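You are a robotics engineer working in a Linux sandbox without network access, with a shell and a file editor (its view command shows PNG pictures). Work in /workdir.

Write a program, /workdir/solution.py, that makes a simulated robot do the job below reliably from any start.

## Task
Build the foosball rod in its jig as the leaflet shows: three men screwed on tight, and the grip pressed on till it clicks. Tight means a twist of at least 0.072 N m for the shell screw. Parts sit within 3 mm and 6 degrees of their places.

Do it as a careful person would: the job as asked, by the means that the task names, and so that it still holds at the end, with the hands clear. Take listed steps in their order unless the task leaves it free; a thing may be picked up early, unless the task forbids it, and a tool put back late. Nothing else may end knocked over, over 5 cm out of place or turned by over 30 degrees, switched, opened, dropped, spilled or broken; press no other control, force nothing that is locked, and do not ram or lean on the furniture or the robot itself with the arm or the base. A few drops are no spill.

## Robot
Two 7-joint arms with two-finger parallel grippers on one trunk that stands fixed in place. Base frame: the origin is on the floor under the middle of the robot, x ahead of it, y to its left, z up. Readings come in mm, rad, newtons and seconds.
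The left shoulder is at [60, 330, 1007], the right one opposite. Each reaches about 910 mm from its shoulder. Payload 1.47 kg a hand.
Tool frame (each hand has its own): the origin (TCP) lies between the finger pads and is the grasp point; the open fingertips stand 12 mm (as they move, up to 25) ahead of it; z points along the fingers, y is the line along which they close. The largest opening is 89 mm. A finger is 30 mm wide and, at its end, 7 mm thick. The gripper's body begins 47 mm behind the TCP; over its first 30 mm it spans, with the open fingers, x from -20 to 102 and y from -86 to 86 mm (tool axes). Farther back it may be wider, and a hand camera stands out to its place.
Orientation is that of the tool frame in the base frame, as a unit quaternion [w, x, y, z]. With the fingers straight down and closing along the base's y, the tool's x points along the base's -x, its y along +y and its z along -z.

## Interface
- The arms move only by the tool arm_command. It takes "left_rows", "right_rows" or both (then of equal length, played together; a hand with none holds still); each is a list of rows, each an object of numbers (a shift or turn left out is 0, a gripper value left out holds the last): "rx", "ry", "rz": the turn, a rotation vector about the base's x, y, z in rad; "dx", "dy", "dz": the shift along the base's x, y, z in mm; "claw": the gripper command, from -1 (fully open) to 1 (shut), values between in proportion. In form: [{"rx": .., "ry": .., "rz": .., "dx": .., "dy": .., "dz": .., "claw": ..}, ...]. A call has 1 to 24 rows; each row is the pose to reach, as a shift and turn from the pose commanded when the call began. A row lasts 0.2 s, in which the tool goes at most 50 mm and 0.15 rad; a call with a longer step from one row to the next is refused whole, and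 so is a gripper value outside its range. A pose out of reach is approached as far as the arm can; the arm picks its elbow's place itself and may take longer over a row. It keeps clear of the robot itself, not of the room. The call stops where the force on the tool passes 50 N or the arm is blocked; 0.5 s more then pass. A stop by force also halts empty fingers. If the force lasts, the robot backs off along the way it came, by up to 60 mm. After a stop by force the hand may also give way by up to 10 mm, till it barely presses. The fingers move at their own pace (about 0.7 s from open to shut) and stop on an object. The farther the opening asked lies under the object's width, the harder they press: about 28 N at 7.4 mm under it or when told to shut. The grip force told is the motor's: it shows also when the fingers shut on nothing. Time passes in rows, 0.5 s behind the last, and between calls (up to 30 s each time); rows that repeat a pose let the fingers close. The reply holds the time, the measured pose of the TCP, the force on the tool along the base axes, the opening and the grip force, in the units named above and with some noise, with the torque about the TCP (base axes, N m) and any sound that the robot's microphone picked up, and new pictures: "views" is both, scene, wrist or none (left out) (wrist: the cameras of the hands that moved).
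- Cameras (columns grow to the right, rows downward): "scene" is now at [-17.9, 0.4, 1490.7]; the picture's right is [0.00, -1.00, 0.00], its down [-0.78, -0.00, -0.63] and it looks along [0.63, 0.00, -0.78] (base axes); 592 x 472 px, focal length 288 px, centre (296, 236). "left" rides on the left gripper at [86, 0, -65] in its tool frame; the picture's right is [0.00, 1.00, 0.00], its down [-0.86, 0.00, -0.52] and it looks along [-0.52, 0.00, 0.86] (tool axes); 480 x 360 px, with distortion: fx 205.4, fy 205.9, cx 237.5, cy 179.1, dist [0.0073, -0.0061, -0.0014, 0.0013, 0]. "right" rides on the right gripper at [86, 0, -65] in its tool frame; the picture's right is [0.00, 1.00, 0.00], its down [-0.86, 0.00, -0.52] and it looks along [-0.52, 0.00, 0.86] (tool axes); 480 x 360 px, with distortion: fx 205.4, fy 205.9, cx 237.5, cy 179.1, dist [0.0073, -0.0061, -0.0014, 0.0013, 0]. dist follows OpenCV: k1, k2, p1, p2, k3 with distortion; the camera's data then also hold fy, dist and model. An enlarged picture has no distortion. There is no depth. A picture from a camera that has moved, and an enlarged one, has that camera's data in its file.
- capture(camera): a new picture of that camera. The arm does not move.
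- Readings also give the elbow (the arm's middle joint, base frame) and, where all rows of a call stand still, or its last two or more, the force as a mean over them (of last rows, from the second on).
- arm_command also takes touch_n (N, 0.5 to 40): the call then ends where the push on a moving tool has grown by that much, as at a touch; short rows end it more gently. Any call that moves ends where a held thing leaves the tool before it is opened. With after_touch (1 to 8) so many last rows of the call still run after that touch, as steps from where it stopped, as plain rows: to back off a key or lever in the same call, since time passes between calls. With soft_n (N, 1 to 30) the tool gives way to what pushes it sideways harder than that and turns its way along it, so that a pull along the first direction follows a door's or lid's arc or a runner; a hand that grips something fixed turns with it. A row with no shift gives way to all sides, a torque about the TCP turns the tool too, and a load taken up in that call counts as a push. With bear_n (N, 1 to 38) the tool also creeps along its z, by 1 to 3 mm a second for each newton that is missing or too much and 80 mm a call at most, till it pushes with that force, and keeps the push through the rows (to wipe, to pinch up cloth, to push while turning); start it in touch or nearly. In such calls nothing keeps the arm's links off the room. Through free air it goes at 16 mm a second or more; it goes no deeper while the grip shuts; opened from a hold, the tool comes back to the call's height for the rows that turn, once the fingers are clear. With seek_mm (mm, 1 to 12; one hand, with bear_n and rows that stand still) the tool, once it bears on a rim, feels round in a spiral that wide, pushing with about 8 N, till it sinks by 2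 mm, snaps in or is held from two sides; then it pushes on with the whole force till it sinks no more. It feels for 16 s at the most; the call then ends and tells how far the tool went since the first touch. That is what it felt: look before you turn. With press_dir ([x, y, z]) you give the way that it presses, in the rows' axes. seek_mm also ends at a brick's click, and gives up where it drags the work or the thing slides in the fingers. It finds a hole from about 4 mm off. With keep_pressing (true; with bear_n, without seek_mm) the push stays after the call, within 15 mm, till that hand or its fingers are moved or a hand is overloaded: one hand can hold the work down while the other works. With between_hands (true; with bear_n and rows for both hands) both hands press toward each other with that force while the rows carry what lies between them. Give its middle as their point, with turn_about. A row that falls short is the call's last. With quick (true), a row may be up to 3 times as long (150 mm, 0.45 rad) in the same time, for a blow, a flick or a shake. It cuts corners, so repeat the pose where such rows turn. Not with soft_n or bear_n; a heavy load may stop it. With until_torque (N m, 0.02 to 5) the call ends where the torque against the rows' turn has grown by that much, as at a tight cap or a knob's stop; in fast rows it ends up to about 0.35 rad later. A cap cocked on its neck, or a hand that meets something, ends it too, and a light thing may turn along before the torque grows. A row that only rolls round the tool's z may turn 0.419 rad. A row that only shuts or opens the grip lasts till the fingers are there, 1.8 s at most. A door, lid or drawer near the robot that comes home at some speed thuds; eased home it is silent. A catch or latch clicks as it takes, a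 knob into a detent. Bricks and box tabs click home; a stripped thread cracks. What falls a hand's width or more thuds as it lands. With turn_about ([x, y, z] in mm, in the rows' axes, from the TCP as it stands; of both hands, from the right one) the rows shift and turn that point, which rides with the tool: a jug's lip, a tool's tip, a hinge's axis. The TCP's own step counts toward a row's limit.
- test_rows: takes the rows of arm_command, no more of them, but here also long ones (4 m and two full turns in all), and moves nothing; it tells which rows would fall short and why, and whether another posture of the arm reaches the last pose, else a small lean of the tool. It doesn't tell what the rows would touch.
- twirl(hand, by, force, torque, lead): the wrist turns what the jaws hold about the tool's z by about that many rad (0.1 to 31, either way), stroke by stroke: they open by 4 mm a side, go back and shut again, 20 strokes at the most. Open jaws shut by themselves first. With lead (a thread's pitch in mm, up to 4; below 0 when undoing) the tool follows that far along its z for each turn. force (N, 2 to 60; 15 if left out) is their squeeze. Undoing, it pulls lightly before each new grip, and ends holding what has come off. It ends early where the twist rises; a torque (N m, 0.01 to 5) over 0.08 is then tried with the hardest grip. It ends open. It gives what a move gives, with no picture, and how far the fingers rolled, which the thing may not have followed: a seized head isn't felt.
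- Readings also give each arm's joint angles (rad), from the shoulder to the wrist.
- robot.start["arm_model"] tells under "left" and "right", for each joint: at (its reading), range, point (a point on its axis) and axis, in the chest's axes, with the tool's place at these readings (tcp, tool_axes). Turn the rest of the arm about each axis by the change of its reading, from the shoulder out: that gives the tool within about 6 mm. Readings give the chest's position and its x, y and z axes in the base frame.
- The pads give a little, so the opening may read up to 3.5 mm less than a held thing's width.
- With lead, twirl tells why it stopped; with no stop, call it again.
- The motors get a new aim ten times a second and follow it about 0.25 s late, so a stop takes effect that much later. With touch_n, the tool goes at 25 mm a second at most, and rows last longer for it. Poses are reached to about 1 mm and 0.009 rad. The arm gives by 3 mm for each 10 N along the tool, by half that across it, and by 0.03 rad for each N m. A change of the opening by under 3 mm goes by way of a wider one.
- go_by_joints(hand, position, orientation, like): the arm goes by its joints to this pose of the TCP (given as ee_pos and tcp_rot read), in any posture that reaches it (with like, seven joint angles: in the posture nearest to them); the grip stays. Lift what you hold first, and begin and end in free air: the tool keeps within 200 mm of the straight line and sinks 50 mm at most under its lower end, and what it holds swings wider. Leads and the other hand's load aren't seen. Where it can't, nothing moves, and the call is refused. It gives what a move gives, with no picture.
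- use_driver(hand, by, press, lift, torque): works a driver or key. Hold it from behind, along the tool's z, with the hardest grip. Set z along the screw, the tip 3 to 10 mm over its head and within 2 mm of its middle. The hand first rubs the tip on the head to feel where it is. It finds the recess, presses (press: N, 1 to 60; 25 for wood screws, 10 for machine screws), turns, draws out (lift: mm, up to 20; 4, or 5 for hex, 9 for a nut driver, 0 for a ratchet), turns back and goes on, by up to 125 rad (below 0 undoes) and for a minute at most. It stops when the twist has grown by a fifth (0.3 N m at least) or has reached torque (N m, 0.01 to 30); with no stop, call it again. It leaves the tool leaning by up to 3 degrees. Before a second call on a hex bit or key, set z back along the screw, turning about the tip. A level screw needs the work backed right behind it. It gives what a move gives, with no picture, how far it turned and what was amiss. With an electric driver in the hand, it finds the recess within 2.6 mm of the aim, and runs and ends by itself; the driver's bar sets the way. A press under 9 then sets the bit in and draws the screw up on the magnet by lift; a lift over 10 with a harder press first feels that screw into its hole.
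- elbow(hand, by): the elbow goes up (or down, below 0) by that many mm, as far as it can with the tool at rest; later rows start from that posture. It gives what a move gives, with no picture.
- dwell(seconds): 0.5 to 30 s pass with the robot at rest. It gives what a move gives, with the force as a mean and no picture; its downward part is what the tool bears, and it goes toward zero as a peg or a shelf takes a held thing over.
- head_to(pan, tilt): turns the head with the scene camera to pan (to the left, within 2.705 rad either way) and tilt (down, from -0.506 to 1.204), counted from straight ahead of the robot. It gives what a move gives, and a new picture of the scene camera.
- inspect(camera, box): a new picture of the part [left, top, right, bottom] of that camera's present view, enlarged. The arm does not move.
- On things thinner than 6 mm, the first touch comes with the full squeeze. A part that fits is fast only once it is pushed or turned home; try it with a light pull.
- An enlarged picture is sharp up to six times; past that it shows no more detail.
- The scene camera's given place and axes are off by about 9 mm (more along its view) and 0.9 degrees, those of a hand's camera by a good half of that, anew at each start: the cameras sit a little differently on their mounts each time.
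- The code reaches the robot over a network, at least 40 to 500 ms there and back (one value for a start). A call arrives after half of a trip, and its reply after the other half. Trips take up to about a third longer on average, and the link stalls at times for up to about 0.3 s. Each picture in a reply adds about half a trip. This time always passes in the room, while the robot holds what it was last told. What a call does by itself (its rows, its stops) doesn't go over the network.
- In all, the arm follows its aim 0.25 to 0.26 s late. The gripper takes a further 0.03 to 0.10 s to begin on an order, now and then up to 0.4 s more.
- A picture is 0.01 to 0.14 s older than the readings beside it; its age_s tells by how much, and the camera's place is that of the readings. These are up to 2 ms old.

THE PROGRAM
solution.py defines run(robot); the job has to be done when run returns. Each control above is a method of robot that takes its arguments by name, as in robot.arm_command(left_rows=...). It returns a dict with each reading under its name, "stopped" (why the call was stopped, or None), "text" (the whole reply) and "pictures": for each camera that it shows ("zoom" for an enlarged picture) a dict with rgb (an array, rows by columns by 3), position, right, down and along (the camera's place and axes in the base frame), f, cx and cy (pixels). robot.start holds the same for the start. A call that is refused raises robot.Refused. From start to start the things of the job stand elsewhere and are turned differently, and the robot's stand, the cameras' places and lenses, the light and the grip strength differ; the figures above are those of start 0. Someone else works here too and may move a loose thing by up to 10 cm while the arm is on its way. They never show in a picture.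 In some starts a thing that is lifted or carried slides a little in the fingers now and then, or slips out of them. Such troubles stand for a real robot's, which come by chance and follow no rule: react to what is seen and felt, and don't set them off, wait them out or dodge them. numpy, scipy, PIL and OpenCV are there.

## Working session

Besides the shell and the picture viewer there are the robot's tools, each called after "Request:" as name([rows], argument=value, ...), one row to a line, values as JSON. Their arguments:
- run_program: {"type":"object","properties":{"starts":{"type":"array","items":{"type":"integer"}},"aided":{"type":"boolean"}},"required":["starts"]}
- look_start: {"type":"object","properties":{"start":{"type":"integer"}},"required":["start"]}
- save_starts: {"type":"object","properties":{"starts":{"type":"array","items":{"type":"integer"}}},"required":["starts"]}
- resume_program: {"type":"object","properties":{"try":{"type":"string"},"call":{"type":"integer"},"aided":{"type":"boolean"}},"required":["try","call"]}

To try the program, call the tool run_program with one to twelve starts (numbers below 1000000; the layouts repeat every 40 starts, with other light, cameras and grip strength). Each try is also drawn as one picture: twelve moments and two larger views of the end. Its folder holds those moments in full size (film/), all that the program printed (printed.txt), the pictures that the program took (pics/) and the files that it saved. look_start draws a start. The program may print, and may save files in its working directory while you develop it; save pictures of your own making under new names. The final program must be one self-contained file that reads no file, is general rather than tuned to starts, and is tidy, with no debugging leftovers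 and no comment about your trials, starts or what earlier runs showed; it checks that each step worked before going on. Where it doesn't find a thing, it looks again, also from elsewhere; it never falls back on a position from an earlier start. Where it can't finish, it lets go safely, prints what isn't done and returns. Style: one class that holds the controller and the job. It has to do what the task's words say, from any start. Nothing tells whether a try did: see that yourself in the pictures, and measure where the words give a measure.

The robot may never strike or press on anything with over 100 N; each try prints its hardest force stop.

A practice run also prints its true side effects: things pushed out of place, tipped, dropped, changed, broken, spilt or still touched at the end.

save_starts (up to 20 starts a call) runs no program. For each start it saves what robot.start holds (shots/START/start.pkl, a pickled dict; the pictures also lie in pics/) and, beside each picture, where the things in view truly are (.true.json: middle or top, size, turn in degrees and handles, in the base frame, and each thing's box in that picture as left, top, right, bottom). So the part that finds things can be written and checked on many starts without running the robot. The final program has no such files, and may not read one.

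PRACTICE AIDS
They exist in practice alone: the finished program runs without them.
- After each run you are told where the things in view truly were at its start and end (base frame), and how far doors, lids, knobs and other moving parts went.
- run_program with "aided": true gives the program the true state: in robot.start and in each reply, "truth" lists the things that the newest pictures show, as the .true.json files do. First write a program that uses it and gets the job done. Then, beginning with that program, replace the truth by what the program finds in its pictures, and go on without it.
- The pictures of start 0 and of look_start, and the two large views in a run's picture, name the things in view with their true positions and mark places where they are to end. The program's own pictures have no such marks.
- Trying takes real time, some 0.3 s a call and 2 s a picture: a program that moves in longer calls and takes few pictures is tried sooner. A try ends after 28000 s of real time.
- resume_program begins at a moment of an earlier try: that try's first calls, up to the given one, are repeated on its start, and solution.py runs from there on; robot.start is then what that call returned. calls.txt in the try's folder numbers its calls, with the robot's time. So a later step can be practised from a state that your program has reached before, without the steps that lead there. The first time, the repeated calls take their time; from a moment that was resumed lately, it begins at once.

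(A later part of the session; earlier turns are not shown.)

```bash
cd /workdir; sed -n 52,145p dev/p2_models.py
```

```text
def make_model(parts, covers=(), marks=(), real=None, channel=redness, contrast=7.0, spacing=1.5, slack=0.4):
    """parts give the outline, covers only hide it, marks are light patches on the upper face."""
    return Record(parts=list(parts), covers=list(covers), marks=list(marks), channel=channel,
                  contrast=contrast, spacing=spacing, slack=slack,
                  real=real or (lambda points: np.ones(len(points), bool)))


def off_groove(points):
    return (np.abs(points[:, 0]) > 9.5) | (np.abs(points[:, 2]) > 9.5)


def filled(points, step=3.0):
    """A cloud that covers the surface of a convex body."""
    hull = ConvexHull(points)
    cloud = []
    for a, b, c in points[hull.simplices]:
        count = int(max(np.linalg.norm(b - a), np.linalg.norm(c - a), np.linalg.norm(c - b)) / step) + 1
        i, j = np.nonzero(np.add.outer(np.arange(count + 1), np.arange(count + 1)) <= count)
        cloud.append(a + np.outer(i / count, b - a) + np.outer(j / count, c - a))
    cloud = np.vstack(cloud)
    return cloud[np.unique(np.round(cloud / step * 1.5), axis=0, return_index=True)[1]]


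FRONT, BACK = half_man(1), half_man(-1)
STRIPE = np.array([(x, y, SHELL_THICK + 0.1) for x, y in ((0.9, -14.6), (8.1, -14.6), (8.1, 14.6), (0.9, 14.6))])
PEG = np.vstack([np.c_[ring(2.5, 8) + (16, 0), np.full(8, z)] for z in (0, 6)])
OCTAGON = GRIP_WIDTH / 2 / np.cos(np.pi / 8)
GRIP = lathe([(-55, OCTAGON - 2), (-53, OCTAGON), (53, OCTAGON), (55, OCTAGON - 2)], 8, np.pi / 8)
SCREW_HEAD = lathe([(22, HEAD_RADIUS), (24.7, HEAD_RADIUS), (26, 3.4)])
SCREW_SHANK = lathe([(0, 2.0), (0.6, SHANK_RADIUS), (22, SHANK_RADIUS)])
ROD = lathe([(-450, ROD_RADIUS), (450, ROD_RADIUS)], 12)
BUMPER = lathe([(415, 11.5), (440, 11.5)], 24)
DRIVER_TIP, HANDLE_WIDTH = np.array([103.0, 0.0, 0.0]), 33.0
BLADE_END = [(88, 3), (99, 2.5), (103, 0.6)]
DRIVER = [lathe([(-102, 6), (-100, 12), (-96, 15.5), (-90, 16.6), (-60, 16.6), (-42, 15.8), (-20, 12.6)], 24),
          lathe([(-20, 12.6), (-9, 13.8), (-4, 12.6), (-1, 9.5), (0, 5)], 24),
          lathe([(0, 3), *BLADE_END], 12)]
BODIES = {"back": BACK + [PEG], "front": FRONT, "grip": [GRIP], "screw": [SCREW_HEAD, SCREW_SHANK],
          "rod": [ROD, BUMPER], "driver": DRIVER}
CLOUDS = {kind: np.vstack([filled(part, 6.0 if kind == "rod" else 3.0) for part in parts])
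          for kind, parts in BODIES.items()}
FIXTURE_BODIES = [corners(x, y, (-PLATE_THICK, top)) for x, y, top in FIXTURES]
FIXTURE_CLOUD = np.vstack([filled(body, 5.0) for body in FIXTURE_BODIES])
LEAFLET = np.array([(x, y, z) for x, z in ((0, 0), (145, 0), (145, 268)) for y in (-213, 213)], float)
LEAFLET_CLOUD = filled(LEAFLET, 9.0)
MODELS = {
    "back": make_model(BACK[:3], [BACK[3], PEG], real=off_groove),
    "front": make_model(FRONT[:3], [FRONT[3]], [STRIPE], real=off_groove),
    "grip": make_model([GRIP]),
    "far screw": make_model([SCREW_HEAD, SCREW_SHANK], channel=whiteness, contrast=8.0, spacing=0.8),
    "screw": make_model([SCREW_HEAD, SCREW_SHANK], channel=colours_of, contrast=8.0, spacing=0.8),
    "shank": make_model([SCREW_SHANK], [SCREW_HEAD], channel=colours_of, contrast=8.0, spacing=0.8),
    "driver": make_model(DRIVER, channel=colours_of, contrast=6.0, slack=1.0),
    "blade": make_model([lathe([(55, 3), *BLADE_END], 16)], [lathe([(0, 3), (55, 3)], 16)],
                        channel=colours_of, contrast=2.5, spacing=0.8),
    "bumper": make_model([BUMPER, lathe([(440, ROD_RADIUS), (449, ROD_RADIUS), (450, 7)], 24)],
                         [lathe([(300, ROD_RADIUS), (415, ROD_RADIUS)], 24)], channel=colours_of, contrast=6.0),
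}
IN_HAND = {  # the model that shows how a thing sits in the fingers, how freely and how far it may have moved
    "screw": ("shank", (0.5, 0.6, 0.8, 0.001, 0.03, 0.03), 4),
    "driver": ("driver", (0.7, 0.8, 2.0, 0.001, 0.03, 0.015), 4),
    **{kind: (kind, (3, 0.3, 2, 0.005, 0.1, 0.005), 8) for kind in ("back", "front", "grip")},
}
STANDING = turn((0, -np.pi / 2, 0))
LYING = pose((0, 0, 0), turn((0, -0.09, 0)))
TIP_DOWN = pose((0, 0, 0), turn((0, 0.07, 0)))
RESTING_HEIGHT = {"back": SHELL_THICK, "front": 0.0, "grip": GRIP_WIDTH / 2, "driver": 13.0}


def middle_of(thing):
    return apply(thing.pose, CLOUDS[thing.kind].mean(0))


def is_standing(place):
    return place[2, 0] > 0.9


# ------------------------------------------------------------------- the robot

HANDS = ("left", "right")
SIDE = {"left": 1.0, "right": -1.0}
CAMERAS = HANDS + ("scene",)
SHOULDER = {hand: np.array([60.0, 330.0 * SIDE[hand], 1007.0]) for hand in HANDS}
PARKING = {hand: np.array([300.0, 560.0 * SIDE[hand], 1060.0]) for hand in HANDS}
FULL_OPENING = 89.0
SWING_SAG = 50.0
FINGER_MARGIN = np.array([[-1.0], [1.0]])
WRIST_BACK, WRIST_ASIDE, ARM_REACH = 247.0, 76.0, 637.0


def make_row(start, goal, opening=None):
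    values = np.r_[goal[:3, 3] - start[:3, 3], turn_vector(goal[:3, :3] @ start[:3, :3].T)]
    row = dict(zip(("dx", "dy", "dz", "rx", "ry", "rz"), values.tolist()))
```

```bash
cd /workdir; sed -n 1,300p dev/p4_job.py
```

```text
    # ------------------------------------------------------------ what is where

    def support(self, point):
        """The height of the plate or the table under a point."""
        x, y, _ = self.in_jig(point)
        on_plate = PLATE[0][0] < x < PLATE[0][1] and PLATE[1][0] < y < PLATE[1][1]
        return self.jig[2, 3] - (0 if on_plate else PLATE_THICK)

    def loose(self, kind):
        return [thing for thing in self.things if thing.kind == kind and not thing.done]

    def known_bodies(self):
        return [body for thing in self.things for body in bodies_of(thing.kind, thing.pose)]

    def recognise(self, views, frame, half, covered=()):
        """Adds the things that the views show round a frame's origin and that are not known yet."""
        def add(found):
            self.things += [thing for thing in found if all(
                np.linalg.norm(middle_of(thing) - middle_of(other)) > (9 if other.kind == "screw" else 20)
                for other in self.things)]

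        if not self.loose("driver"):
            add(find_drivers(views, frame, half, self.support))
        add(find_red_parts(views, frame, half, self.support))
        labels = [apply(self.jig, label + corners((-7, 7), (-15, 15), [0])) for label in LABELS]
        add(find_screws(views, frame, half, self.support, self.known_bodies() + labels + list(covered)))

    def survey(self):
        """Finds all that lies loose on the table."""
        self.park(*HANDS)
        views = self.table_views()
        table = shifted(self.jig, -UP * PLATE_THICK)
        self.things = [thing for thing in self.things if thing.done]
        if not any(thing.kind == "rod" for thing in self.things):
            self.things.append(Record(kind="rod", pose=self.jig @ flat(ROD_ON_REST, np.pi / 2), done=False))
        leaflet = find_leaflet(views, table)
        covered = [] if leaflet is None else [apply(leaflet, LEAFLET)]
        self.recognise(views, table @ pose((*np.mean(TABLE, 1), 0)), np.ptp(TABLE, axis=1) / 2, covered)
        fixtures = [apply(self.jig, body) for body in FIXTURE_BODIES]
        self.clutter = find_clutter(views, table, self.known_bodies() + fixtures + covered)
        if leaflet is not None:
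            self.clutter = np.vstack([self.clutter, apply(leaflet, LEAFLET_CLOUD)])

    def find(self, kind):
        """The loose things of a kind. Where none is known, the head looks again, then the hands do."""
        if not self.loose(kind):
            self.survey()
        for x, y in product((100, -110), (160, -160, 450, -450)):
            if self.loose(kind):
                break
            frame = self.jig @ pose((x, y, -PLATE_THICK))
            hand = HANDS[int(frame[1, 3] < 0)]
            for pitch in (0.5, 0.75, 1.0):
                rotation = tool_axes(outward(hand, frame[:3, 3])) @ turn((0, pitch, 0))
                tool = pose(frame[:3, 3] - rotation @ apply(self.mounts[hand], (0, 0, 290)), rotation)
                if within_reach(hand, tool) and self.clearance(tool, 30, self.obstacles()) > 9:
                    self.travel(hand, tool)
                    self.recognise([self.look(hand, apply(frame, corners((-120, 120), (-180, 180), [0])))],
                                   frame, (130, 190))
                    break
        if not self.loose(kind):
            raise Trouble(f"no loose {NAMES[kind]} is to be seen")
        return self.loose(kind)

    def refit(self, hand, kind, guess, freedom, margin):
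        """The pose of a thing that the hand's camera sees near a guess, and how much of it was seen."""
        points = apply(guess, np.vstack(MODELS[kind].parts))
        view = self.look(hand, (points[:, None] + corners(*[(-margin, margin)] * 2, [0])).reshape(-1, 3))
        if self.held[hand] and gap(self.held_pose(hand), guess) > 1:
            view.hidden += bodies_of(self.held[hand].kind, self.held_pose(hand))
        reaches = [reach for reach in (16, 8, 4, 2, 1, 0.7) if reach <= margin]
        place, share = fit_outline([view], MODELS[kind], guess, freedom, reaches)
        return Record(pose=place, share=share, view=view)

    # ---------------------------------------------------------------- planning

    def clearance(self, tool, opening, obstacles):
        near = obstacles[np.linalg.norm(obstacles - tool[:3, 3], axis=1) < 260]
        boxes, points = hand_boxes(opening), apply(inverse(tool), near)
        inside = np.all((points > boxes[:, 0].min(0) - 10) & (points < boxes[:, 1].max(0) + 10), 1)
        return box_clearance(boxes, points[inside])

    def plan(self, thing, goals, square=False, hands=HANDS, obstacles=None):
        """The best grasp that lifts a thing from where it rests and sets it at one of the goals, or None."""
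        obstacles, options = self.obstacles(but=thing) if obstacles is None else obstacles, []
        for cost, tool, width in grasp_options(thing, square):
            cost += sum(max(3 - gap(tool, failed) / 50, 1) for failed in self.failed_grasps
                        if np.linalg.norm((tool - failed)[:3, 3]) < 25)
            for hand in hands:
                if within_reach(hand, tool):
                    in_hand = held_as(thing, tool)
                    for extra, goal in goals:
                        end = goal @ inverse(in_hand)
                        if within_reach(hand, end):
                            strain = sum(0.15 * abs(wrist_twist(hand, at)) + max(25 - reach_margin(hand, at), 0) / 25
                                         for at in (tool, end))
                            options.append((cost + extra + strain, hand, tool, width, goal, end))
        best = None
        for cost, hand, tool, width, goal, end in sorted(options, key=lambda option: option[0]):
            if best and cost >= best.cost:
                break
            for play in (14.0, 7.0):
                room = self.clearance(tool, width + play, obstacles)
                total = cost + max(6 - room, 0) / 3 + (14 - play) / 10
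                if room > 0.5 and not (best and total >= best.cost) and (
                        square or self.clearance(end, width + 7, obstacles) > 0.5):
                    best = Record(cost=total, hand=hand, thing=thing, grasp=inverse(thing.pose) @ tool,
                                  width=width, opening=width + play, goal=goal)
        return best

    def free_spots(self, thing):
        """Resting poses with room all round and off the rod's line, those on the plate or nearby first."""
        obstacles = self.obstacles(but=thing)
        height = self.in_jig(thing.pose[:3, 3])[2] + self.jig[2, 3] - self.support(thing.pose[:3, 3])
        spots = [(-58, y + 17 * way, 0, way * np.pi / 2) for y, way in product((-95, 95), (-1, 1))
                 if thing.kind in ("back", "front")]
        yaws = (np.pi / 2,) if thing.kind == "grip" else np.arange(4) * np.pi / 2
        spots += sorted(product(range(-170, 200, 15), range(-570, 600, 30), [-PLATE_THICK], yaws),
                        key=lambda spot: np.linalg.norm(self.in_jig(middle_of(thing)) - spot[:3]))
        trees = {z: cKDTree(obstacles[obstacles[:, 2] > self.jig[2, 3] + z + 1][:, :2]) for z in (0, -PLATE_THICK)}
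        lean = pose((0, 0, 0), turn(-UP * yaw_of(thing.pose)) @ thing.pose[:3, :3] if thing.kind == "screw" else np.eye(3))
        for x, y, z, yaw in spots:
            spot = self.jig @ flat((x, y, z + RESTING_HEIGHT.get(thing.kind, height + PLATE_THICK)), yaw) @ lean
            points = apply(spot, CLOUDS[thing.kind][::7])
            across, along, _ = self.in_jig(points).T
            if (np.abs(across).min() > (45 if z else 30) and across.min() > TABLE[0][0] + 10
                    and np.abs(along).max() < TABLE[1][1] - 15 and trees[z].query(points[:, :2])[0].min() > 14):
                yield spot

    # ---------------------------------------------------------------- handling

    def set_opening(self, opening, *hands):
        self.call("arm_command", **{hand + "_rows": [make_row(pose(), pose(), opening)] for hand in hands})

    def nudge(self, hand, shift, step=5.0, **options):
        """A straight shift from the pose last commanded, without a turn."""
        count = min(int(np.linalg.norm(shift) / step) + 1, 24)
        rows = [make_row(pose(), pose(np.multiply(shift, (i + 1) / count))) for i in range(count)]
        return self.call("arm_command", **{hand + "_rows": rows}, **options)["stopped"]

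    def settle(self, hand, goal, tolerance, point=(0, 0, 25), axes=(1, 1, 0.5)):
        """Corrects the pose until a point of the tool is where it should be."""
        for attempt in range(10):
            tool = self.tool(hand)
            error = apply(goal, point) - apply(tool, point)
            twist = turn_vector(goal[:3, :3] @ tool[:3, :3].T)
            askew = np.abs(twist).max() > 0.007 + 0.001 * attempt
            if np.linalg.norm(error * axes) < tolerance * (1 + attempt / 10) and not askew:
                return
            rotation = turn(0.6 * twist * askew)
            shift = 0.7 * error - (rotation - np.eye(3)) @ tool[:3, :3] @ point
            self.call("arm_command", **{hand + "_rows": [make_row(pose(), pose(shift, rotation))] * 2})

    def pick(self, plan):
        hand, thing = plan.hand, plan.thing
        self.failed_grasps.append(thing.pose @ plan.grasp)
        self.travel(hand, raised(hand, thing.pose @ plan.grasp, 50), plan.opening)
        freedom = (0.3, 6, 6, 0.001, 0.001, 0.001) if thing.kind == "screw" else (6, 6, 0.3, 0.003, 0.003, 0.1)
        seen = self.refit(hand, thing.kind, thing.pose, freedom, 12)
        if seen.share < 0.6:
            raise Trouble(f"the {NAMES[thing.kind]} is not where it was")
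        thing.pose = seen.pose
        tool = thing.pose @ plan.grasp
        self.go({hand: shifted(tool, UP * 18)}, step=20)
        self.settle(hand, shifted(tool, UP * 18), 1.0)
        self.nudge(hand, tool[:3, 3] + UP * 2 - self.tool(hand)[:3, 3], touch_n=4)
        if gap(self.tool(hand), tool) > 5:
            raise Trouble(f"the fingers landed on something at the {NAMES[thing.kind]}")
        self.settle(hand, tool, 0.6, axes=(0.7, 0.7, 1))
        self.set_opening(0, hand)
        if not -3.5 < self.opening(hand) - plan.width < 3:
            raise Trouble(f"the fingers did not get the {NAMES[thing.kind]}")
        self.failed_grasps.pop()
        thing.in_hand = pose(apply(inverse(self.tool(hand)), thing.pose[:3, 3]) * (1, 0, 1), held_as(thing, tool)[:3, :3])
        thing.gripped_width, self.held[hand] = self.opening(hand), thing
        self.nudge(hand, UP * 25, step=10)
        self.check_load()

    def held_pose(self, hand):
        return self.tool(hand) @ self.held[hand].in_hand

    def carry(self, hand, place):
        self.travel(hand, place @ inverse(self.held[hand].in_hand))

    def look_in_hand(self, hand):
        thing = self.held[hand]
        model, freedom, margin = IN_HAND[thing.kind]
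        seen = self.refit(hand, model, self.held_pose(hand), freedom, margin)
        if seen.share < 0.6:
            raise Trouble(f"the {NAMES[thing.kind]} has shifted in the fingers")
        thing.in_hand = inverse(self.tool(hand)) @ seen.pose

    def let_go(self, hand, play=7.0):
        thing = self.held[hand]
        thing.pose, self.held[hand] = self.held_pose(hand), None
        self.set_opening(thing.gripped_width + 1 + play, hand)
        self.nudge(hand, UP * 45, step=10)

    def put_down(self, hand, place):
        thing = self.held[hand]
        self.carry(hand, shifted(place, UP * 12))
        self.nudge(hand, -UP * 18, step=3, touch_n=2.5)
        self.let_go(hand)
        thing.pose = place

    def set_aside(self, things, goals):
        """Moves one of the things to a spot from where it can be taken to one of the goals."""
        plans = []
        for thing in things:
            onward = ((self.plan(Record(kind=thing.kind, pose=spot), goals, True, obstacles=self.obstacles(thing)), spot)
                      for spot in self.free_spots(thing))
            plans.append(self.plan(thing, list(islice(((plan.cost, spot) for plan, spot in onward if plan), 8))))
        plan = cheapest(plans)
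        if plan is None:
            raise Trouble(f"the {NAMES[things[0].kind]} cannot be gripped where it lies")
        self.pick(plan)
        self.put_down(plan.hand, plan.goal)

    def fetch(self, kind, goals):
        """Takes up a part so that it can go to one of the goals, with a change of grip if need be."""
        for _ in range(2):
            plan = cheapest(self.plan(thing, goals, square=True) for thing in self.find(kind))
            if plan:
                self.pick(plan)
                return plan
            self.set_aside(self.loose(kind), goals)
        raise Trouble(f"no {NAMES[kind]} can be taken up")

    def slide_in(self, hand, place, way, rim, point=(0, 0, 0)):
        """Brings the held part to its place along a direction; where it lands on a rim, it feels round."""
        in_hand = self.held[hand].in_hand
        goal = place @ inverse(in_hand)
        self.go({hand: shifted(goal, -way * (rim + 3))}, step=10)
        self.settle(hand, shifted(goal, -way * (rim + 2)), 0.35, apply(in_hand, point), 1 - 0.6 * np.abs(way))
        self.nudge(hand, way * (rim + 4), step=1.5, touch_n=2.5)
        if way @ (goal - self.tool(hand))[:3, 3] > rim - 1.7:
            self.call("arm_command", **{hand + "_rows": [make_row(pose(), pose())] * 2},
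                      bear_n=8, seek_mm=3, press_dir=way.tolist())
        self.check_load()
        return way @ (goal - self.tool(hand))[:3, 3]

    def feel_height(self, hand, point, force, opening=0.0):
        """Lowers the fingertips on a spot; gives how much higher than the point they met something."""
        tool = pose(point + UP * finger_reach(opening), self.tool(hand)[:3, :3])
        tool = shifted(tool, UP * (point[2] - self.lowest(hand, tool) + 0.25))
        self.go({hand: shifted(tool, UP * 16)}, opening=opening, hold=3)
        self.nudge(hand, -UP * 24, step=2, touch_n=force)
        height = self.tool(hand)[2, 3] - tool[2, 3]
        self.nudge(hand, UP * 30, step=15)
        return height

    # ------------------------------------------------------------------ shells

    def home(self, nest):
        return self.jig @ pose((0, nest, SHELL_THICK))

    def seat_shell(self, kind, nest):
        home = self.home(nest)
        hand = self.fetch(kind, [(0, home)]).hand
        shell = self.held[hand]
        self.carry(hand, shifted(home, UP * 30 + self.jig[:3, 1] * 65 * (-np.sign(nest) or SIDE[hand])))
        self.look_in_hand(hand)
        self.go({hand: shifted(home, UP * 30) @ inverse(shell.in_hand)})
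        self.slide_in(hand, home, -UP, 3.5 if kind == "back" else 6.0)
        self.let_go(hand)
        seen = self.refit(hand, kind, home, (2, 2, 2, 0.1, 0.1, 0.05), 8)
        error = inverse(home) @ seen.pose
        if seen.share < 0.6 or np.abs(error[:2, 3]).max() > 2.5 or np.abs(turn_vector(error[:3, :3])).max() > 0.06:
            raise Trouble(f"the {NAMES[kind]} does not lie flat in its place")
        if kind == "front" and self.feel_height(hand, apply(home, (-2, 0, SHELL_THICK)), 10) > 2.0:
            raise Trouble("the front shell does not close on the back shell")
        shell.pose, shell.done = home, True

    # --------------------------------------------------------------------- rod

    def rod_home(self):
        return self.jig @ flat((0, STOP_FACE - ROD_LENGTH / 2, SHELL_THICK), np.pi / 2)

    def goals_of(self, kind):
        if kind == "grip":
            return [(0, self.rod_home() @ pose((-(ROD_LENGTH + GRIP_LENGTH) / 2 - 10, 0, 0)))]
        if kind == "screw":
            return self.screw_goals(NESTS[1])
        return [(0, self.home(nest)) for nest in NESTS]

    def make_room(self):
        """Moves aside what the rod would cover or hem in."""
        rod = apply(self.rod_home(), CLOUDS["rod"])
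        for thing in [thing for kind in ("front", "grip", "screw") for thing in self.loose(kind)]:
            x, y, z = self.in_jig(apply(thing.pose, CLOUDS[thing.kind])).T
            distance = np.abs(x[np.abs(y) < ROD_LENGTH / 2 + 12]).min(initial=99)
            if distance < (32 if z.max() > 2 else 13) or distance < 40 and not self.plan(
                    thing, [(0, thing.pose)], obstacles=np.vstack([self.obstacles(but=thing), rod])):
                self.set_aside([thing], self.goals_of(thing.kind))

    def rod_grasp(self, hand, rod, roll):
        """Where along the rod a hand has most room: its poses where the rod lies and in the jig."""
        obstacles, options = self.obstacles(but=rod), []
        for along in np.arange(310, 391, 10) * SIDE[hand]:
```

```bash
cd /workdir; sed -n 300,600p dev/p4_job.py; cat dev/devwrap.py dev/xfull.py dev/lg.py
```

```text
        for along in np.arange(310, 391, 10) * SIDE[hand]:
            tools = [place @ pose((along, 0, 0), tool_axes((hand == "right") * np.pi, (-angle, 0, 0)))
                     @ pose((0, 0, 8.5 - finger_reach(2 * ROD_RADIUS)))
                     for place, angle in ((rod.pose, roll), (self.rod_home(), 0))]
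            room = min(self.clearance(tools[0], 34, obstacles), self.clearance(tools[1], 26, obstacles))
            if min(reach_margin(hand, tool) for tool in tools) > 15:
                options.append((min(room, 8) - abs(abs(along) - 340) / 100, tools))
        return max(options, key=lambda option: option[0], default=(None, None))[1]

    def lay_rod(self):
        self.make_room()
        rod, along = self.loose("rod")[0], self.jig[:3, 1]
        for roll in np.arange(0, 0.6, 0.06):
            grasps = {hand: self.rod_grasp(hand, rod, roll) for hand in HANDS}
            if all(grasps.values()):
                break
        else:
            raise Trouble("the rod is out of reach")
        starts, ends = ({hand: grasps[hand][i] for hand in HANDS} for i in (0, 1))

        def both(poses, shift):
            return {hand: shifted(poses[hand], shift) for hand in HANDS}

        for hand in HANDS:
            self.travel(hand, raised(hand, starts[hand], 50), 36, alone=False)
        seen = self.refit("left", "bumper", rod.pose, (8, 2, 0.5, 0.001, 0.001, 0.001), 16)
        if seen.share < 0.5 or gap(seen.pose, rod.pose) > 5:
            raise Trouble("the rod is not where it was")
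        self.go(both(starts, UP * 20), step=15, hold=1)
        for hand in HANDS:
            self.settle(hand, shifted(starts[hand], UP * 20), 1.0)
        self.move(starts, step=5, touch_n=5)
        if any(gap(self.tool(hand), starts[hand]) > 5 for hand in HANDS):
            raise Trouble("the fingers landed on something at the rod")
        for hand in HANDS:
            self.settle(hand, starts[hand], 0.7)
        self.set_opening(0, *HANDS)
        if any(abs(self.opening(hand) - 2 * ROD_RADIUS) > 3 for hand in HANDS):
            raise Trouble("the fingers did not get the rod")
        for hand in HANDS:
            self.held[hand] = Record(kind="rod", pose=rod.pose, in_hand=inverse(self.tool(hand)) @ rod.pose,
                                     gripped_width=self.opening(hand))
        self.go(both(starts, UP * 38), step=10)
        self.go(both(ends, UP * 28 - along * 8), step=15)
        self.go(both(ends, UP * 10 - along * 8), step=8, hold=1)
        if not self.move(both(ends, UP * 10 + along * 20), step=1.5, touch_n=4):
            raise Trouble("the rod does not meet the stop")
        ends = {hand: shifted(ends[hand], along * (along @ (self.tool(hand) - ends[hand])[:3, 3] - 0.4)) for hand in HANDS}
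        for hand in HANDS:
            self.settle(hand, shifted(ends[hand], UP * 8), 0.6)
        self.move(both(ends, -UP * 2), step=1.5, touch_n=5)
        self.held = dict.fromkeys(HANDS)
        self.set_opening(26, *HANDS)
        self.go({hand: shifted(self.tool(hand), UP * 50) for hand in HANDS}, step=15)
        seen = self.refit("left", "bumper", self.rod_home(), (8, 2, 2, 0.001, 0.001, 0.001), 8)
        if seen.share < 0.5 or gap(seen.pose, self.rod_home()) > 4:
            raise Trouble("the rod does not lie in the grooves against the stop")
        rod.pose, rod.done = self.rod_home(), True

    # ------------------------------------------------------------------ screws

    def screw_goals(self, nest):
        hole = apply(self.home(nest), HOLE)
        return [(0, pose(hole - UP * 8, turn(UP * angle) @ STANDING)) for angle in np.arange(12) * np.pi / 6]

    def locate_hole(self, hand, nest):
        """The top of a man's screw hole, as this hand's camera sees it."""
        seen = self.refit(hand, "front", shifted(self.home(nest), UP * 0.7), (1.5, 1.5, 0.05, 0.001, 0.001, 0.02), 6)
        if seen.share < 0.5:
            raise Trouble("the man is not to be seen in his nest")
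        return apply(seen.pose, HOLE)

    def insert_screw(self, nest):
        plan = self.fetch("screw", self.screw_goals(nest))
        hand, screw = plan.hand, plan.thing
        self.carry(hand, shifted(plan.goal, UP * 16))
        self.look_in_hand(hand)
        place = pose(self.locate_hole(hand, nest) - UP * 12, plan.goal[:3, :3])
        if self.slide_in(hand, place, -UP, 12.0) > 7:
            raise Trouble("the screw does not go into its hole")
        self.let_go(hand)
        screw.done = True

    def run_down(self, nest):
        """Turns a screw down to the shell with the fingers."""
        hole = apply(self.home(nest), HOLE)
        tools = {hand: pose(hole + UP * finger_reach(17), tool_axes(outward(hand, hole))) for hand in HANDS}
        hand = max(HANDS, key=lambda hand: reach_margin(hand, tools[hand]))
        self.travel(hand, raised(hand, tools[hand], 35), 30)
        hole = self.locate_hole(hand, nest)
        hole[2] += self.feel_height(hand, hole, 3, opening=17)
        tool = pose(hole + UP * finger_reach(17), tools[hand][:3, :3])
        for index, (clear, by, lead) in enumerate([(5.0, 18.8, 0.6), (3.0, 18.8, 0.5)] + [(1.5, 9.0, 0.01)] * 4):
            self.go({hand: shifted(tool, UP * 16)}, opening=17, hold=2)
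            self.go({hand: shifted(tool, UP * clear)}, step=4)
            self.settle(hand, shifted(tool, UP * clear), 0.6, axes=(0.7, 0.7, 1))
            firm = {"force": 60, "torque": 0.1} if index >= 2 else {}
            seated = self.call("twirl", hand=hand, by=by, lead=lead, **firm)["stopped"]
            self.nudge(hand, UP * 15)
            self.go({hand: shifted(tool, UP * 20)})
            if seated or index >= 2:
                proud = self.feel_height(hand, hole, 3) - HEAD_HEIGHT
                if proud < 0.7 and (seated or index >= 3):
                    break
        if not -1.5 < proud < 1.2:
            raise Trouble("the screw's head has not come down on the shell")

    def twist_felt(self, hand, head):
        """The torque that the screw puts up against the screwdriver; a high one is read several times."""
        values = []
        while True:
            arm = (head - self.tool(hand)[:3, 3]) / 1000
            values.append(self.readings[hand + "_ft_torque"][2] - np.cross(arm, self.force(hand))[2])
            if len(values) == 6 or np.mean(values) < 0.4 * TWIST:
                return np.mean(values)
            self.call("dwell", seconds=0.5)

    def turn_driver(self, hand, head, angle):
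        """Circles clockwise round a screw while pressing the screwdriver into it."""
        angles = np.linspace(0, angle, int(abs(angle) / 0.04) + 2)[1:]
        self.call("arm_command", **{hand + "_rows": [make_row(pose(), flat((0, 0, 0), -a)) for a in angles]},
                  bear_n=10, press_dir=[0, 0, -1], keep_pressing=True,
                  turn_about=(head - self.tool(hand)[:3, 3]).tolist())
        self.check_load()

    def sweep(self, hand, head, last):
        """Turns the screw until the fingers point to an azimuth; tells whether it became tight on the way."""
        twist = 0.0
        while twist < TWIST:
            tool = self.tool(hand)
            left = wrap(np.arctan2(tool[1, 2], tool[0, 2]) - last)
            if left < 0.08:
                break
            self.turn_driver(hand, head, min(left, 0.3 if twist < 0.7 * TWIST else 0.2))
            twist = self.twist_felt(hand, head)
        if twist > 0.4 * TWIST:
            self.turn_driver(hand, head, -min(twist / WIND_UP, 0.35))
        return twist >= TWIST

    def set_driver(self, hand, nest, azimuth):
        """Sets the screwdriver's tip into the screw's recess, and gives that place."""
        driver, head = self.held[hand], apply(self.home(nest), HOLE) + UP * HEAD_HEIGHT
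        for _ in range(3):
            self.circle(hand, apply(self.jig, (-55, nest + 70 * (-np.sign(nest) or SIDE[hand]), 42)), azimuth)
            self.look_in_hand(hand)
            blade = self.refit(hand, "blade", self.held_pose(hand), (0.1, 0.3, 0.3, 0.001, 0.012, 0.012), 2.5)
            if blade.share > 0.6:
                driver.in_hand = inverse(self.tool(hand)) @ blade.pose
            self.circle(hand, head + UP * 12, azimuth)
            head = self.locate_hole(hand, nest) + UP * HEAD_HEIGHT
            self.circle(hand, head + UP * 5, azimuth)
            self.settle(hand, driving_pose(driver.in_hand, head + UP * 4, azimuth), 0.5, apply(driver.in_hand, DRIVER_TIP))
            self.nudge(hand, -UP * 14, step=1, touch_n=3)
            early = apply(self.held_pose(hand), DRIVER_TIP)[2] - head[2]
            if abs(early) < 2.5:
                return head
            driver.in_hand = driver.in_hand @ pose((early * (1 if early > 0 else 0.5), 0, 0))
            self.nudge(hand, UP * 14)
        raise Trouble("the screwdriver's tip does not find the screw")

    def draw_driver(self, hand, head):
        """Takes the push off and lifts the tip out of the recess, easing it where it sticks."""
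        for tries in range(6):
            if not self.nudge(hand, UP * 14, step=2, touch_n=3):
                return
            if tries % 3 == 2:
                self.turn_driver(hand, head, -0.08)
        raise Trouble("the screwdriver sticks in the screw")

    def hold_upright(self, hand, head, upright):
        """Swings the screwdriver between lying level and standing high over a screw."""
        heading = outward(hand, head)
        standing = driving_pose(self.held[hand].in_hand, head + UP * 65, heading)
        level = pose(standing[:3, 3] - turn(UP * heading)[:, 0] * 120, tool_axes(heading))
        if upright:
            self.travel(hand, level)
            self.swing_to(hand, standing, wrist_bend=-0.7)
        else:
            self.nudge(hand, UP * 25, step=8)
            self.circle(hand, head + UP * 45, heading)
            self.swing_to(hand, level)

    def circle(self, hand, tip, azimuth):
        """Brings the upright screwdriver's tip to a point, with the hand going round it."""
        tool, in_hand = self.tool(hand), self.held[hand].in_hand
        start, first = apply(self.held_pose(hand), DRIVER_TIP), np.arctan2(tool[1, 2], tool[0, 2])
        change = wrap(azimuth - first)
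        count = min(int(max(abs(change) / 0.1, np.linalg.norm(tip - start) / 15)) + 3, 23)
        self.follow(hand, [driving_pose(in_hand, start + share * (tip - start), first + share * change)
                           for share in np.r_[np.linspace(0, 1, count + 1)[1:], 1]])
        self.check_load()

    def tighten(self, nest):
        driver, head = self.find("driver")[0], apply(self.home(nest), HOLE) + UP * HEAD_HEIGHT
        plans = [plan for plan in (self.plan(driver, [(0, driver.pose)], True, [hand]) for hand in HANDS) if plan]
        for plan in plans:
            plan.span = driving_span(plan.hand, held_as(driver, driver.pose @ plan.grasp), head)
            plan.cost += 40 * max(1.0 - plan.span, 0)
        plan = cheapest(plans)
        if plan is None or plan.span < 0.8:
            raise Trouble("the screwdriver cannot be brought to the screw")
        hand, heading = plan.hand, outward(plan.hand, head)
        self.pick(plan)
        self.hold_upright(hand, head, True)
        try:
            for _ in range(SWEEPS):
                head = self.set_driver(hand, nest, heading + plan.span)
                tight = self.sweep(hand, head, heading - plan.span)
                self.draw_driver(hand, head)
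                if tight:
                    break
            else:
                raise Trouble("the screw does not get tight")
        finally:
            if self.held[hand]:
                self.hold_upright(hand, head, False)
        self.put_down(hand, driver.pose)

    # -------------------------------------------------------------------- grip

    def press_grip(self):
        rod = self.rod_home()
        along, mouth = rod[:3, 0], (GRIP_LENGTH / 2, 0, 0)
        for grip in self.find("grip"):
            if grip.pose[:3, 0] @ along < 0:
                grip.pose = grip.pose @ flat((0, 0, 0), np.pi)
        plan = self.fetch("grip", self.goals_of("grip"))
        hand, grip = plan.hand, plan.thing
        self.carry(hand, plan.goal)
        self.look_in_hand(hand)
        if self.slide_in(hand, plan.goal @ pose((20, 0, 0)), along, 11.0, mouth) > 6:
            raise Trouble("the grip does not go onto the rod")
        self.heard = ""
        self.nudge(hand, along * (GRIP_DEPTH - 14), step=4, touch_n=8)
        for _ in range(8):
            if self.heard or -self.force(hand) @ along > 22:
                break
            self.nudge(hand, along * 3, step=1)
        depth = apply(inverse(rod), apply(self.held_pose(hand), mouth))[0] + ROD_LENGTH / 2
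        self.nudge(hand, -along * max(-self.force(hand) @ along, 0) * 0.2)
        self.let_go(hand)
        if not self.heard or depth < GRIP_DEPTH - 5:
            raise Trouble("the grip has not clicked home")
        grip.done = True

    # --------------------------------------------------------------------- job

    def prepare(self):
        self.park(*HANDS)
        self.locate_jig()
        for hand in HANDS:
            self.calibrate(hand)
        self.survey()

    def free_hands(self):
        """Puts back whatever the hands hold and lifts them clear."""
        for hand in HANDS:
            if self.held[hand]:
                self.put_down(hand, self.held[hand].pose)
            elif self.readings[hand + "_grasp_force"] > 5 and self.opening(hand) > 3:
                self.set_opening(self.opening(hand) + 8, hand)
                self.nudge(hand, UP * 45, step=10)

    def attempt(self, name, step):
        for tries in range(ATTEMPTS):
            try:
                if tries:
                    self.free_hands()
                    if self.jig is not None:
                        self.survey()
                step()
                return True
            except (Trouble, self.robot.Refused) as trouble:
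                print(f"{name}: {trouble}")
        return False

    def steps(self):
        right, middle, left = ((name, nest) for name, nest in zip(("right", "middle", "left"), NESTS))
        yield "finding the jig", self.prepare
        for name, nest in (left, middle, right):
            yield f"the {name} back shell", partial(self.seat_shell, "back", nest)
        yield "the rod", self.lay_rod
        for name, nest in (right, middle, left):
            yield f"the {name} front shell", partial(self.seat_shell, "front", nest)
        for name, nest in (middle, left, right):
            yield f"inserting the {name} screw", partial(self.insert_screw, nest)
            yield f"running down the {name} screw", partial(self.run_down, nest)
            yield f"tightening the {name} screw", partial(self.tighten, nest)
        yield "the grip", self.press_grip

    def run(self):
        steps = list(self.steps())
        while steps and self.attempt(*steps[0]):
            steps.pop(0)
        try:
            self.free_hands()
            self.park(*HANDS)
        except (Trouble, self.robot.Refused) as trouble:
            print(f"clearing the hands: {trouble}")
        print("Not done: " + "; ".join(name for name, _ in steps) if steps else "The rod is built.")


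# ---- development only
import pickle, sys, time, traceback, json
np.set_printoptions(suppress=True, precision=2, linewidth=200)
def note(*a):
    print(*a, file=LOG); LOG.flush()
class Spy:
    def __init__(s, robot, n=0):
        s.r, s.n, s.start, s.Refused = robot, n, robot.start, robot.Refused
    def __getattr__(s, name):
        f = getattr(s.r, name)
        def g(**k):
            try:
                o = f(**k)
            except s.Refused as e:
                note('   REFUSED', name, e); raise
            s.n += 1
            hs = [h for h in HANDS if (h + '_rows' in k or k.get('hand') == h) and h + '_ee_pos' in o]
            opts = {a: b for a, b in k.items() if 'rows' not in a}
            t = ' '.join(f"{h[0]}x{len(k.get(h+'_rows',[]))} {np.round(o[h+'_ee_pos'],1).tolist()} F{o[h+'_contact_force']} T{o[h+'_ft_torque']} w{o[h+'_gripper_width']} g{o[h+'_grasp_force']}" + (f" q{np.round(o[h+'_joint angles'],2).tolist()}" if len(k.get(h+'_rows',[]))>5 else '') for h in hs)
            extra = [l for l in o['text'].split('\n') if not l.startswith(('left_', 'right_', 'time:', 'chest', 'head pan', 'stopped', 'left joints allow', 'right joints allow')) and l != o.get('stopped')] if name not in ('inspect', 'capture', 'head_to') else ''
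            note(f"   #{s.n} t{o.get('time',0):.0f} {name.replace('arm_command','')} {opts or ''} {t}", 'STOP:' + o['stopped'].replace('the force on the tool changed by as much as was asked','touch')[:160] if o.get('stopped') else '', ' | '.join(extra)[:400])
            return o
        return g
def checkpoint(b, tag=''):
    d = {k: v for k, v in b.__dict__.items() if k not in ('robot','steps')}
    d['readings'] = {k: v for k, v in d['readings'].items() if k != 'pictures'}
    pickle.dump(d, open(f'ck_{b.robot.n}.pkl', 'wb')); note('CHECKPOINT', b.robot.n, tag)
def make_builder(robot, resume=None):
    global LOG
    LOG = open('log.txt', 'w')
    if resume:
        import glob
        b = RodBuilder.__new__(RodBuilder)
        b.__dict__.update(pickle.load(open(glob.glob(f'/workdir/runs/{resume[0]}*/ck_{resume[1]}.pkl')[0], 'rb')))
        b.robot = Spy(robot, resume[1]); b.readings.update(robot.start)
        return b
    return RodBuilder(Spy(robot))
def debug_fit(view, kind, guess, place, share, b):
    im = view.rgb.copy(); pts, n = outline(view, MODELS[kind], place)
    for p in project(view, apply(place, pts)): cv2.circle(im, tuple(np.round(p*16).astype(int)), 10, (0,255,0), -1, cv2.LINE_AA, 4)
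    cv2.imwrite(f'fit_{b.robot.n:04d}.jpg', im[..., ::-1])
    pickle.dump((view, kind, guess, place, b.jig), open(f'fit_{b.robot.n:04d}.pkl', 'wb'))
    d = inverse(guess) @ place
    note(f'FIT {kind} {share:.2f} moved', d[:3,3], np.round(turn_vector(d[:3,:3])*1000).astype(int), 'in jig', np.round(b.in_jig(place[:3,3]),1))
def spy_on(name, after=None, before=None):
    f = getattr(RodBuilder, name)
    def g(b, *a, **k):
        if before: before(b, *a, **k)
        o = f(b, *a, **k)
        if after: after(b, o, *a, **k)
        return o
    setattr(RodBuilder, name, g)
spy_on('refit', lambda b, o, hand, kind, guess, *a, **k: debug_fit(o.view, kind, guess, o.pose, o.share, b))
spy_on('slide_in', lambda b, o, hand, *a, **k: note('SLID short', round(o, 2), b.in_jig(b.held_pose(hand)[:3,3])))
spy_on('feel_height', lambda b, o, *a, **k: note('HEIGHT', round(o, 2)))
spy_on('twist_felt', lambda b, o, hand, head: note('TWIST', round(o, 3), 'tip', b.in_jig(apply(b.held_pose(hand), DRIVER_TIP)), 'az', round(np.arctan2(b.tool(hand)[1,2], b.tool(hand)[0,2]), 2)))
spy_on('survey', lambda b, o: note('SURVEY', [(t.kind, *np.round(b.in_jig(middle_of(t))[:2]).astype(int).tolist(), round(float(t.share), 2)) for t in b.things if not t.done and hasattr(t, 'share')], len(b.clutter)))
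spy_on('calibrate', lambda b, o, hand: note('CAL', b.jig[:3,3], round(yaw_of(b.jig), 4), b.mount_error[hand]*[1,1,1,1000,1000,1000]))
spy_on('pick', before=lambda b, p: note('PICK', p.thing.kind, p.hand, round(p.cost, 1), 'at', np.round(b.in_jig(middle_of(p.thing))), 'to', np.round(b.in_jig(p.goal[:3,3]))))
spy_on('attempt', before=lambda b, name, step: (checkpoint(b, f'== {name} (real {time.time()-T0:.0f} s)')))
T0 = time.time()
_print = print
def print(*a, **k):
    if 'file' not in k: _print('TROUBLE' if ': ' in str(a[0]) else '', *a, file=LOG); LOG.flush()
    _print(*a, **k)
def run_from(robot, resume=None, first=None, last=None):
    b = make_builder(robot, resume)
    if first or last:
        steps = list(b.steps()); names = [n for n, _ in steps]
        steps = steps[names.index(first) if first else 0:names.index(last)+1 if last else None]
        b.steps = lambda: steps
    try:
        b.run()
    except Exception:
        print(traceback.format_exc())
    return b
def shot(b, hand, head, tag):
    v=b.look(hand,head+corners(*[(-12,12)]*3)); c=np.round(project(v,head)).astype(int)
    o=np.clip(c-(60,75),0,(360,240)); im=cv2.resize(v.rgb[o[1]:o[1]+120,o[0]:o[0]+120],None,fx=2,fy=2,interpolation=cv2.INTER_CUBIC)
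    tip=apply(b.held_pose(hand),DRIVER_TIP)
    for p,c in ((tip,(0,255,0)),(head,(0,255,255))):
        q=(project(v,p)-o+.5)*2-.5; cv2.circle(im,tuple(np.round(q).astype(int)),2,c,-1)
    cv2.imwrite(f'shot_{b.robot.n:04d}.png',im[...,::-1])
    tr=[(x['centre'],x['yaw']) for x in b.readings.get('truth',[]) if 'shell screw' in x['name'] and np.linalg.norm((x['centre']-head)[:2])<6]
    note(tag,'tip-head',tip-head,tr)
spy_on('set_driver', lambda b, o, hand, nest, az: shot(b, hand, o, 'SET'))
spy_on('sweep', lambda b, o, hand, head, az: shot(b, hand, head, 'SWEPT'))
ATTEMPTS, SWEEPS = 3, 4
def run(robot):
    run_from(robot)
import sys,re,glob
# lg.py RUN [from to [brief]]
for f in sorted(glob.glob(f'/workdir/runs/{sys.argv[1]}*/log.txt')):
  a,b=(int(sys.argv[2]),int(sys.argv[3])) if len(sys.argv)>3 else (0,1e9)
  brief=len(sys.argv)<4 or len(sys.argv)>4
  n=0; print('#####',f)
  for l in open(f):
    m=re.match(r'\s+#(\d+)',l)
    if m: n=int(m.group(1))
    if l.startswith('CHECKPOINT'): n=int(l.split()[1])
    if not a<=n<=b or 'inspect' in l: continue
    if brief and m and not re.search('STOP(?!.*touch)|reach|heard|sound|twirl|seek',l): continue

    l=re.sub(r"go_by_joints \{'hand': '(\w+)'.*?\}",r'joints',l)
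    l=re.sub(r"'turn_about': \[[^\]]*\]",'',l); l=re.sub(r"'press_dir': \[[^\]]*\]",'',l)
    l=l.replace(', ',',').replace('stopped in ','').replace("; the rest was not run",'').replace("; the commanded pose now lies on the row's line,as far along as the tool got",'')
    l=re.sub(r'\s+',' ',l).replace('[ ','[')
    print((l.strip() if m else f'[{n}] '+l.strip())[:400 if 'twirl' in l or 'seek' in l or 'SURVEY' in l else 210])
```

```bash
cd /workdir; ls runs/031_start5 | head -30; cat runs/031_start5/printed.txt | head; cat runs/031_start6/printed.txt | head; grep -n "CHECKPOINT\|TROUBLE" runs/031_start6/log.txt | cut -c1-150 | tail -22; grep -n "CHECKPOINT\|TROUBLE" runs/031_start1/log.txt | cut -c1-150 | tail -18
```

```text
calls.txt
ck_0.pkl
ck_127.pkl
ck_166.pkl
ck_191.pkl
ck_219.pkl
ck_260.pkl
ck_285.pkl
ck_315.pkl
ck_370.pkl
ck_392.pkl
ck_430.pkl
ck_542.pkl
ck_55.pkl
ck_563.pkl
ck_604.pkl
ck_76.pkl
ck_99.pkl
film
film.png
fit_0058.jpg
fit_0058.pkl
fit_0068.jpg
fit_0068.pkl
fit_0076.jpg
fit_0076.pkl
fit_0080.jpg
fit_0080.pkl
fit_0091.jpg
fit_0091.pkl
tightening the left screw: the screwdriver sticks in the screw
tightening the right screw: the man is not to be seen in his nest
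tightening the right screw: the man is not to be seen in his nest
tightening the right screw: the man is not to be seen in his nest
Not done: tightening the right screw; the grip
the grip: the grip does not go onto the rod
the grip: the grip does not go onto the rod
the grip: the grip has not clicked home
Not done: the grip
1:CHECKPOINT 0 == finding the jig (real 0 s)
60:CHECKPOINT 55 == the left back shell (real 55 s)
93:CHECKPOINT 82 == the middle back shell (real 105 s)
121:CHECKPOINT 104 == the right back shell (real 143 s)
172:CHECKPOINT 147 == the rod (real 232 s)
238:CHECKPOINT 206 == the right front shell (real 322 s)
270:CHECKPOINT 231 == the middle front shell (real 358 s)
303:CHECKPOINT 257 == the left front shell (real 405 s)
354:CHECKPOINT 299 == inserting the middle screw (real 499 s)
381:CHECKPOINT 320 == running down the middle screw (real 545 s)
415:CHECKPOINT 350 == tightening the middle screw (real 910 s)
473:CHECKPOINT 398 == inserting the left screw (real 1064 s)
500:CHECKPOINT 419 == running down the left screw (real 1101 s)
543:CHECKPOINT 457 == tightening the left screw (real 1501 s)
609:CHECKPOINT 509 == inserting the right screw (real 1585 s)
641:CHECKPOINT 535 == running down the right screw (real 1607 s)
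671:CHECKPOINT 561 == tightening the right screw (real 1821 s)
739:CHECKPOINT 615 == the grip (real 1934 s)
766:TROUBLE the grip: the grip does not go onto the rod
810:TROUBLE the grip: the grip does not go onto the rod
868:TROUBLE the grip: the grip has not clicked home
871:TROUBLE Not done: the grip
178:CHECKPOINT 149 == the rod (real 235 s)
238:CHECKPOINT 202 == the right front shell (real 338 s)
275:CHECKPOINT 232 == the middle front shell (real 390 s)
312:CHECKPOINT 262 == the left front shell (real 455 s)
349:CHECKPOINT 292 == inserting the middle screw (real 525 s)
376:CHECKPOINT 313 == running down the middle screw (real 582 s)
407:CHECKPOINT 340 == tightening the middle screw (real 1037 s)
468:CHECKPOINT 390 == inserting the left screw (real 1195 s)
500:CHECKPOINT 416 == running down the left screw (real 1247 s)
532:CHECKPOINT 444 == tightening the left screw (real 1580 s)
596:CHECKPOINT 496 == inserting the right screw (real 1673 s)
633:CHECKPOINT 526 == running down the right screw (real 1719 s)
659:CHECKPOINT 548 == tightening the right screw (real 1965 s)
740:CHECKPOINT 613 == the grip (real 2138 s)
766:TROUBLE the grip: the grip does not go onto the rod
806:TROUBLE the grip: the grip does not go onto the rod
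858:TROUBLE the grip: the grip has not clicked home
861:TROUBLE Not done: the grip
```

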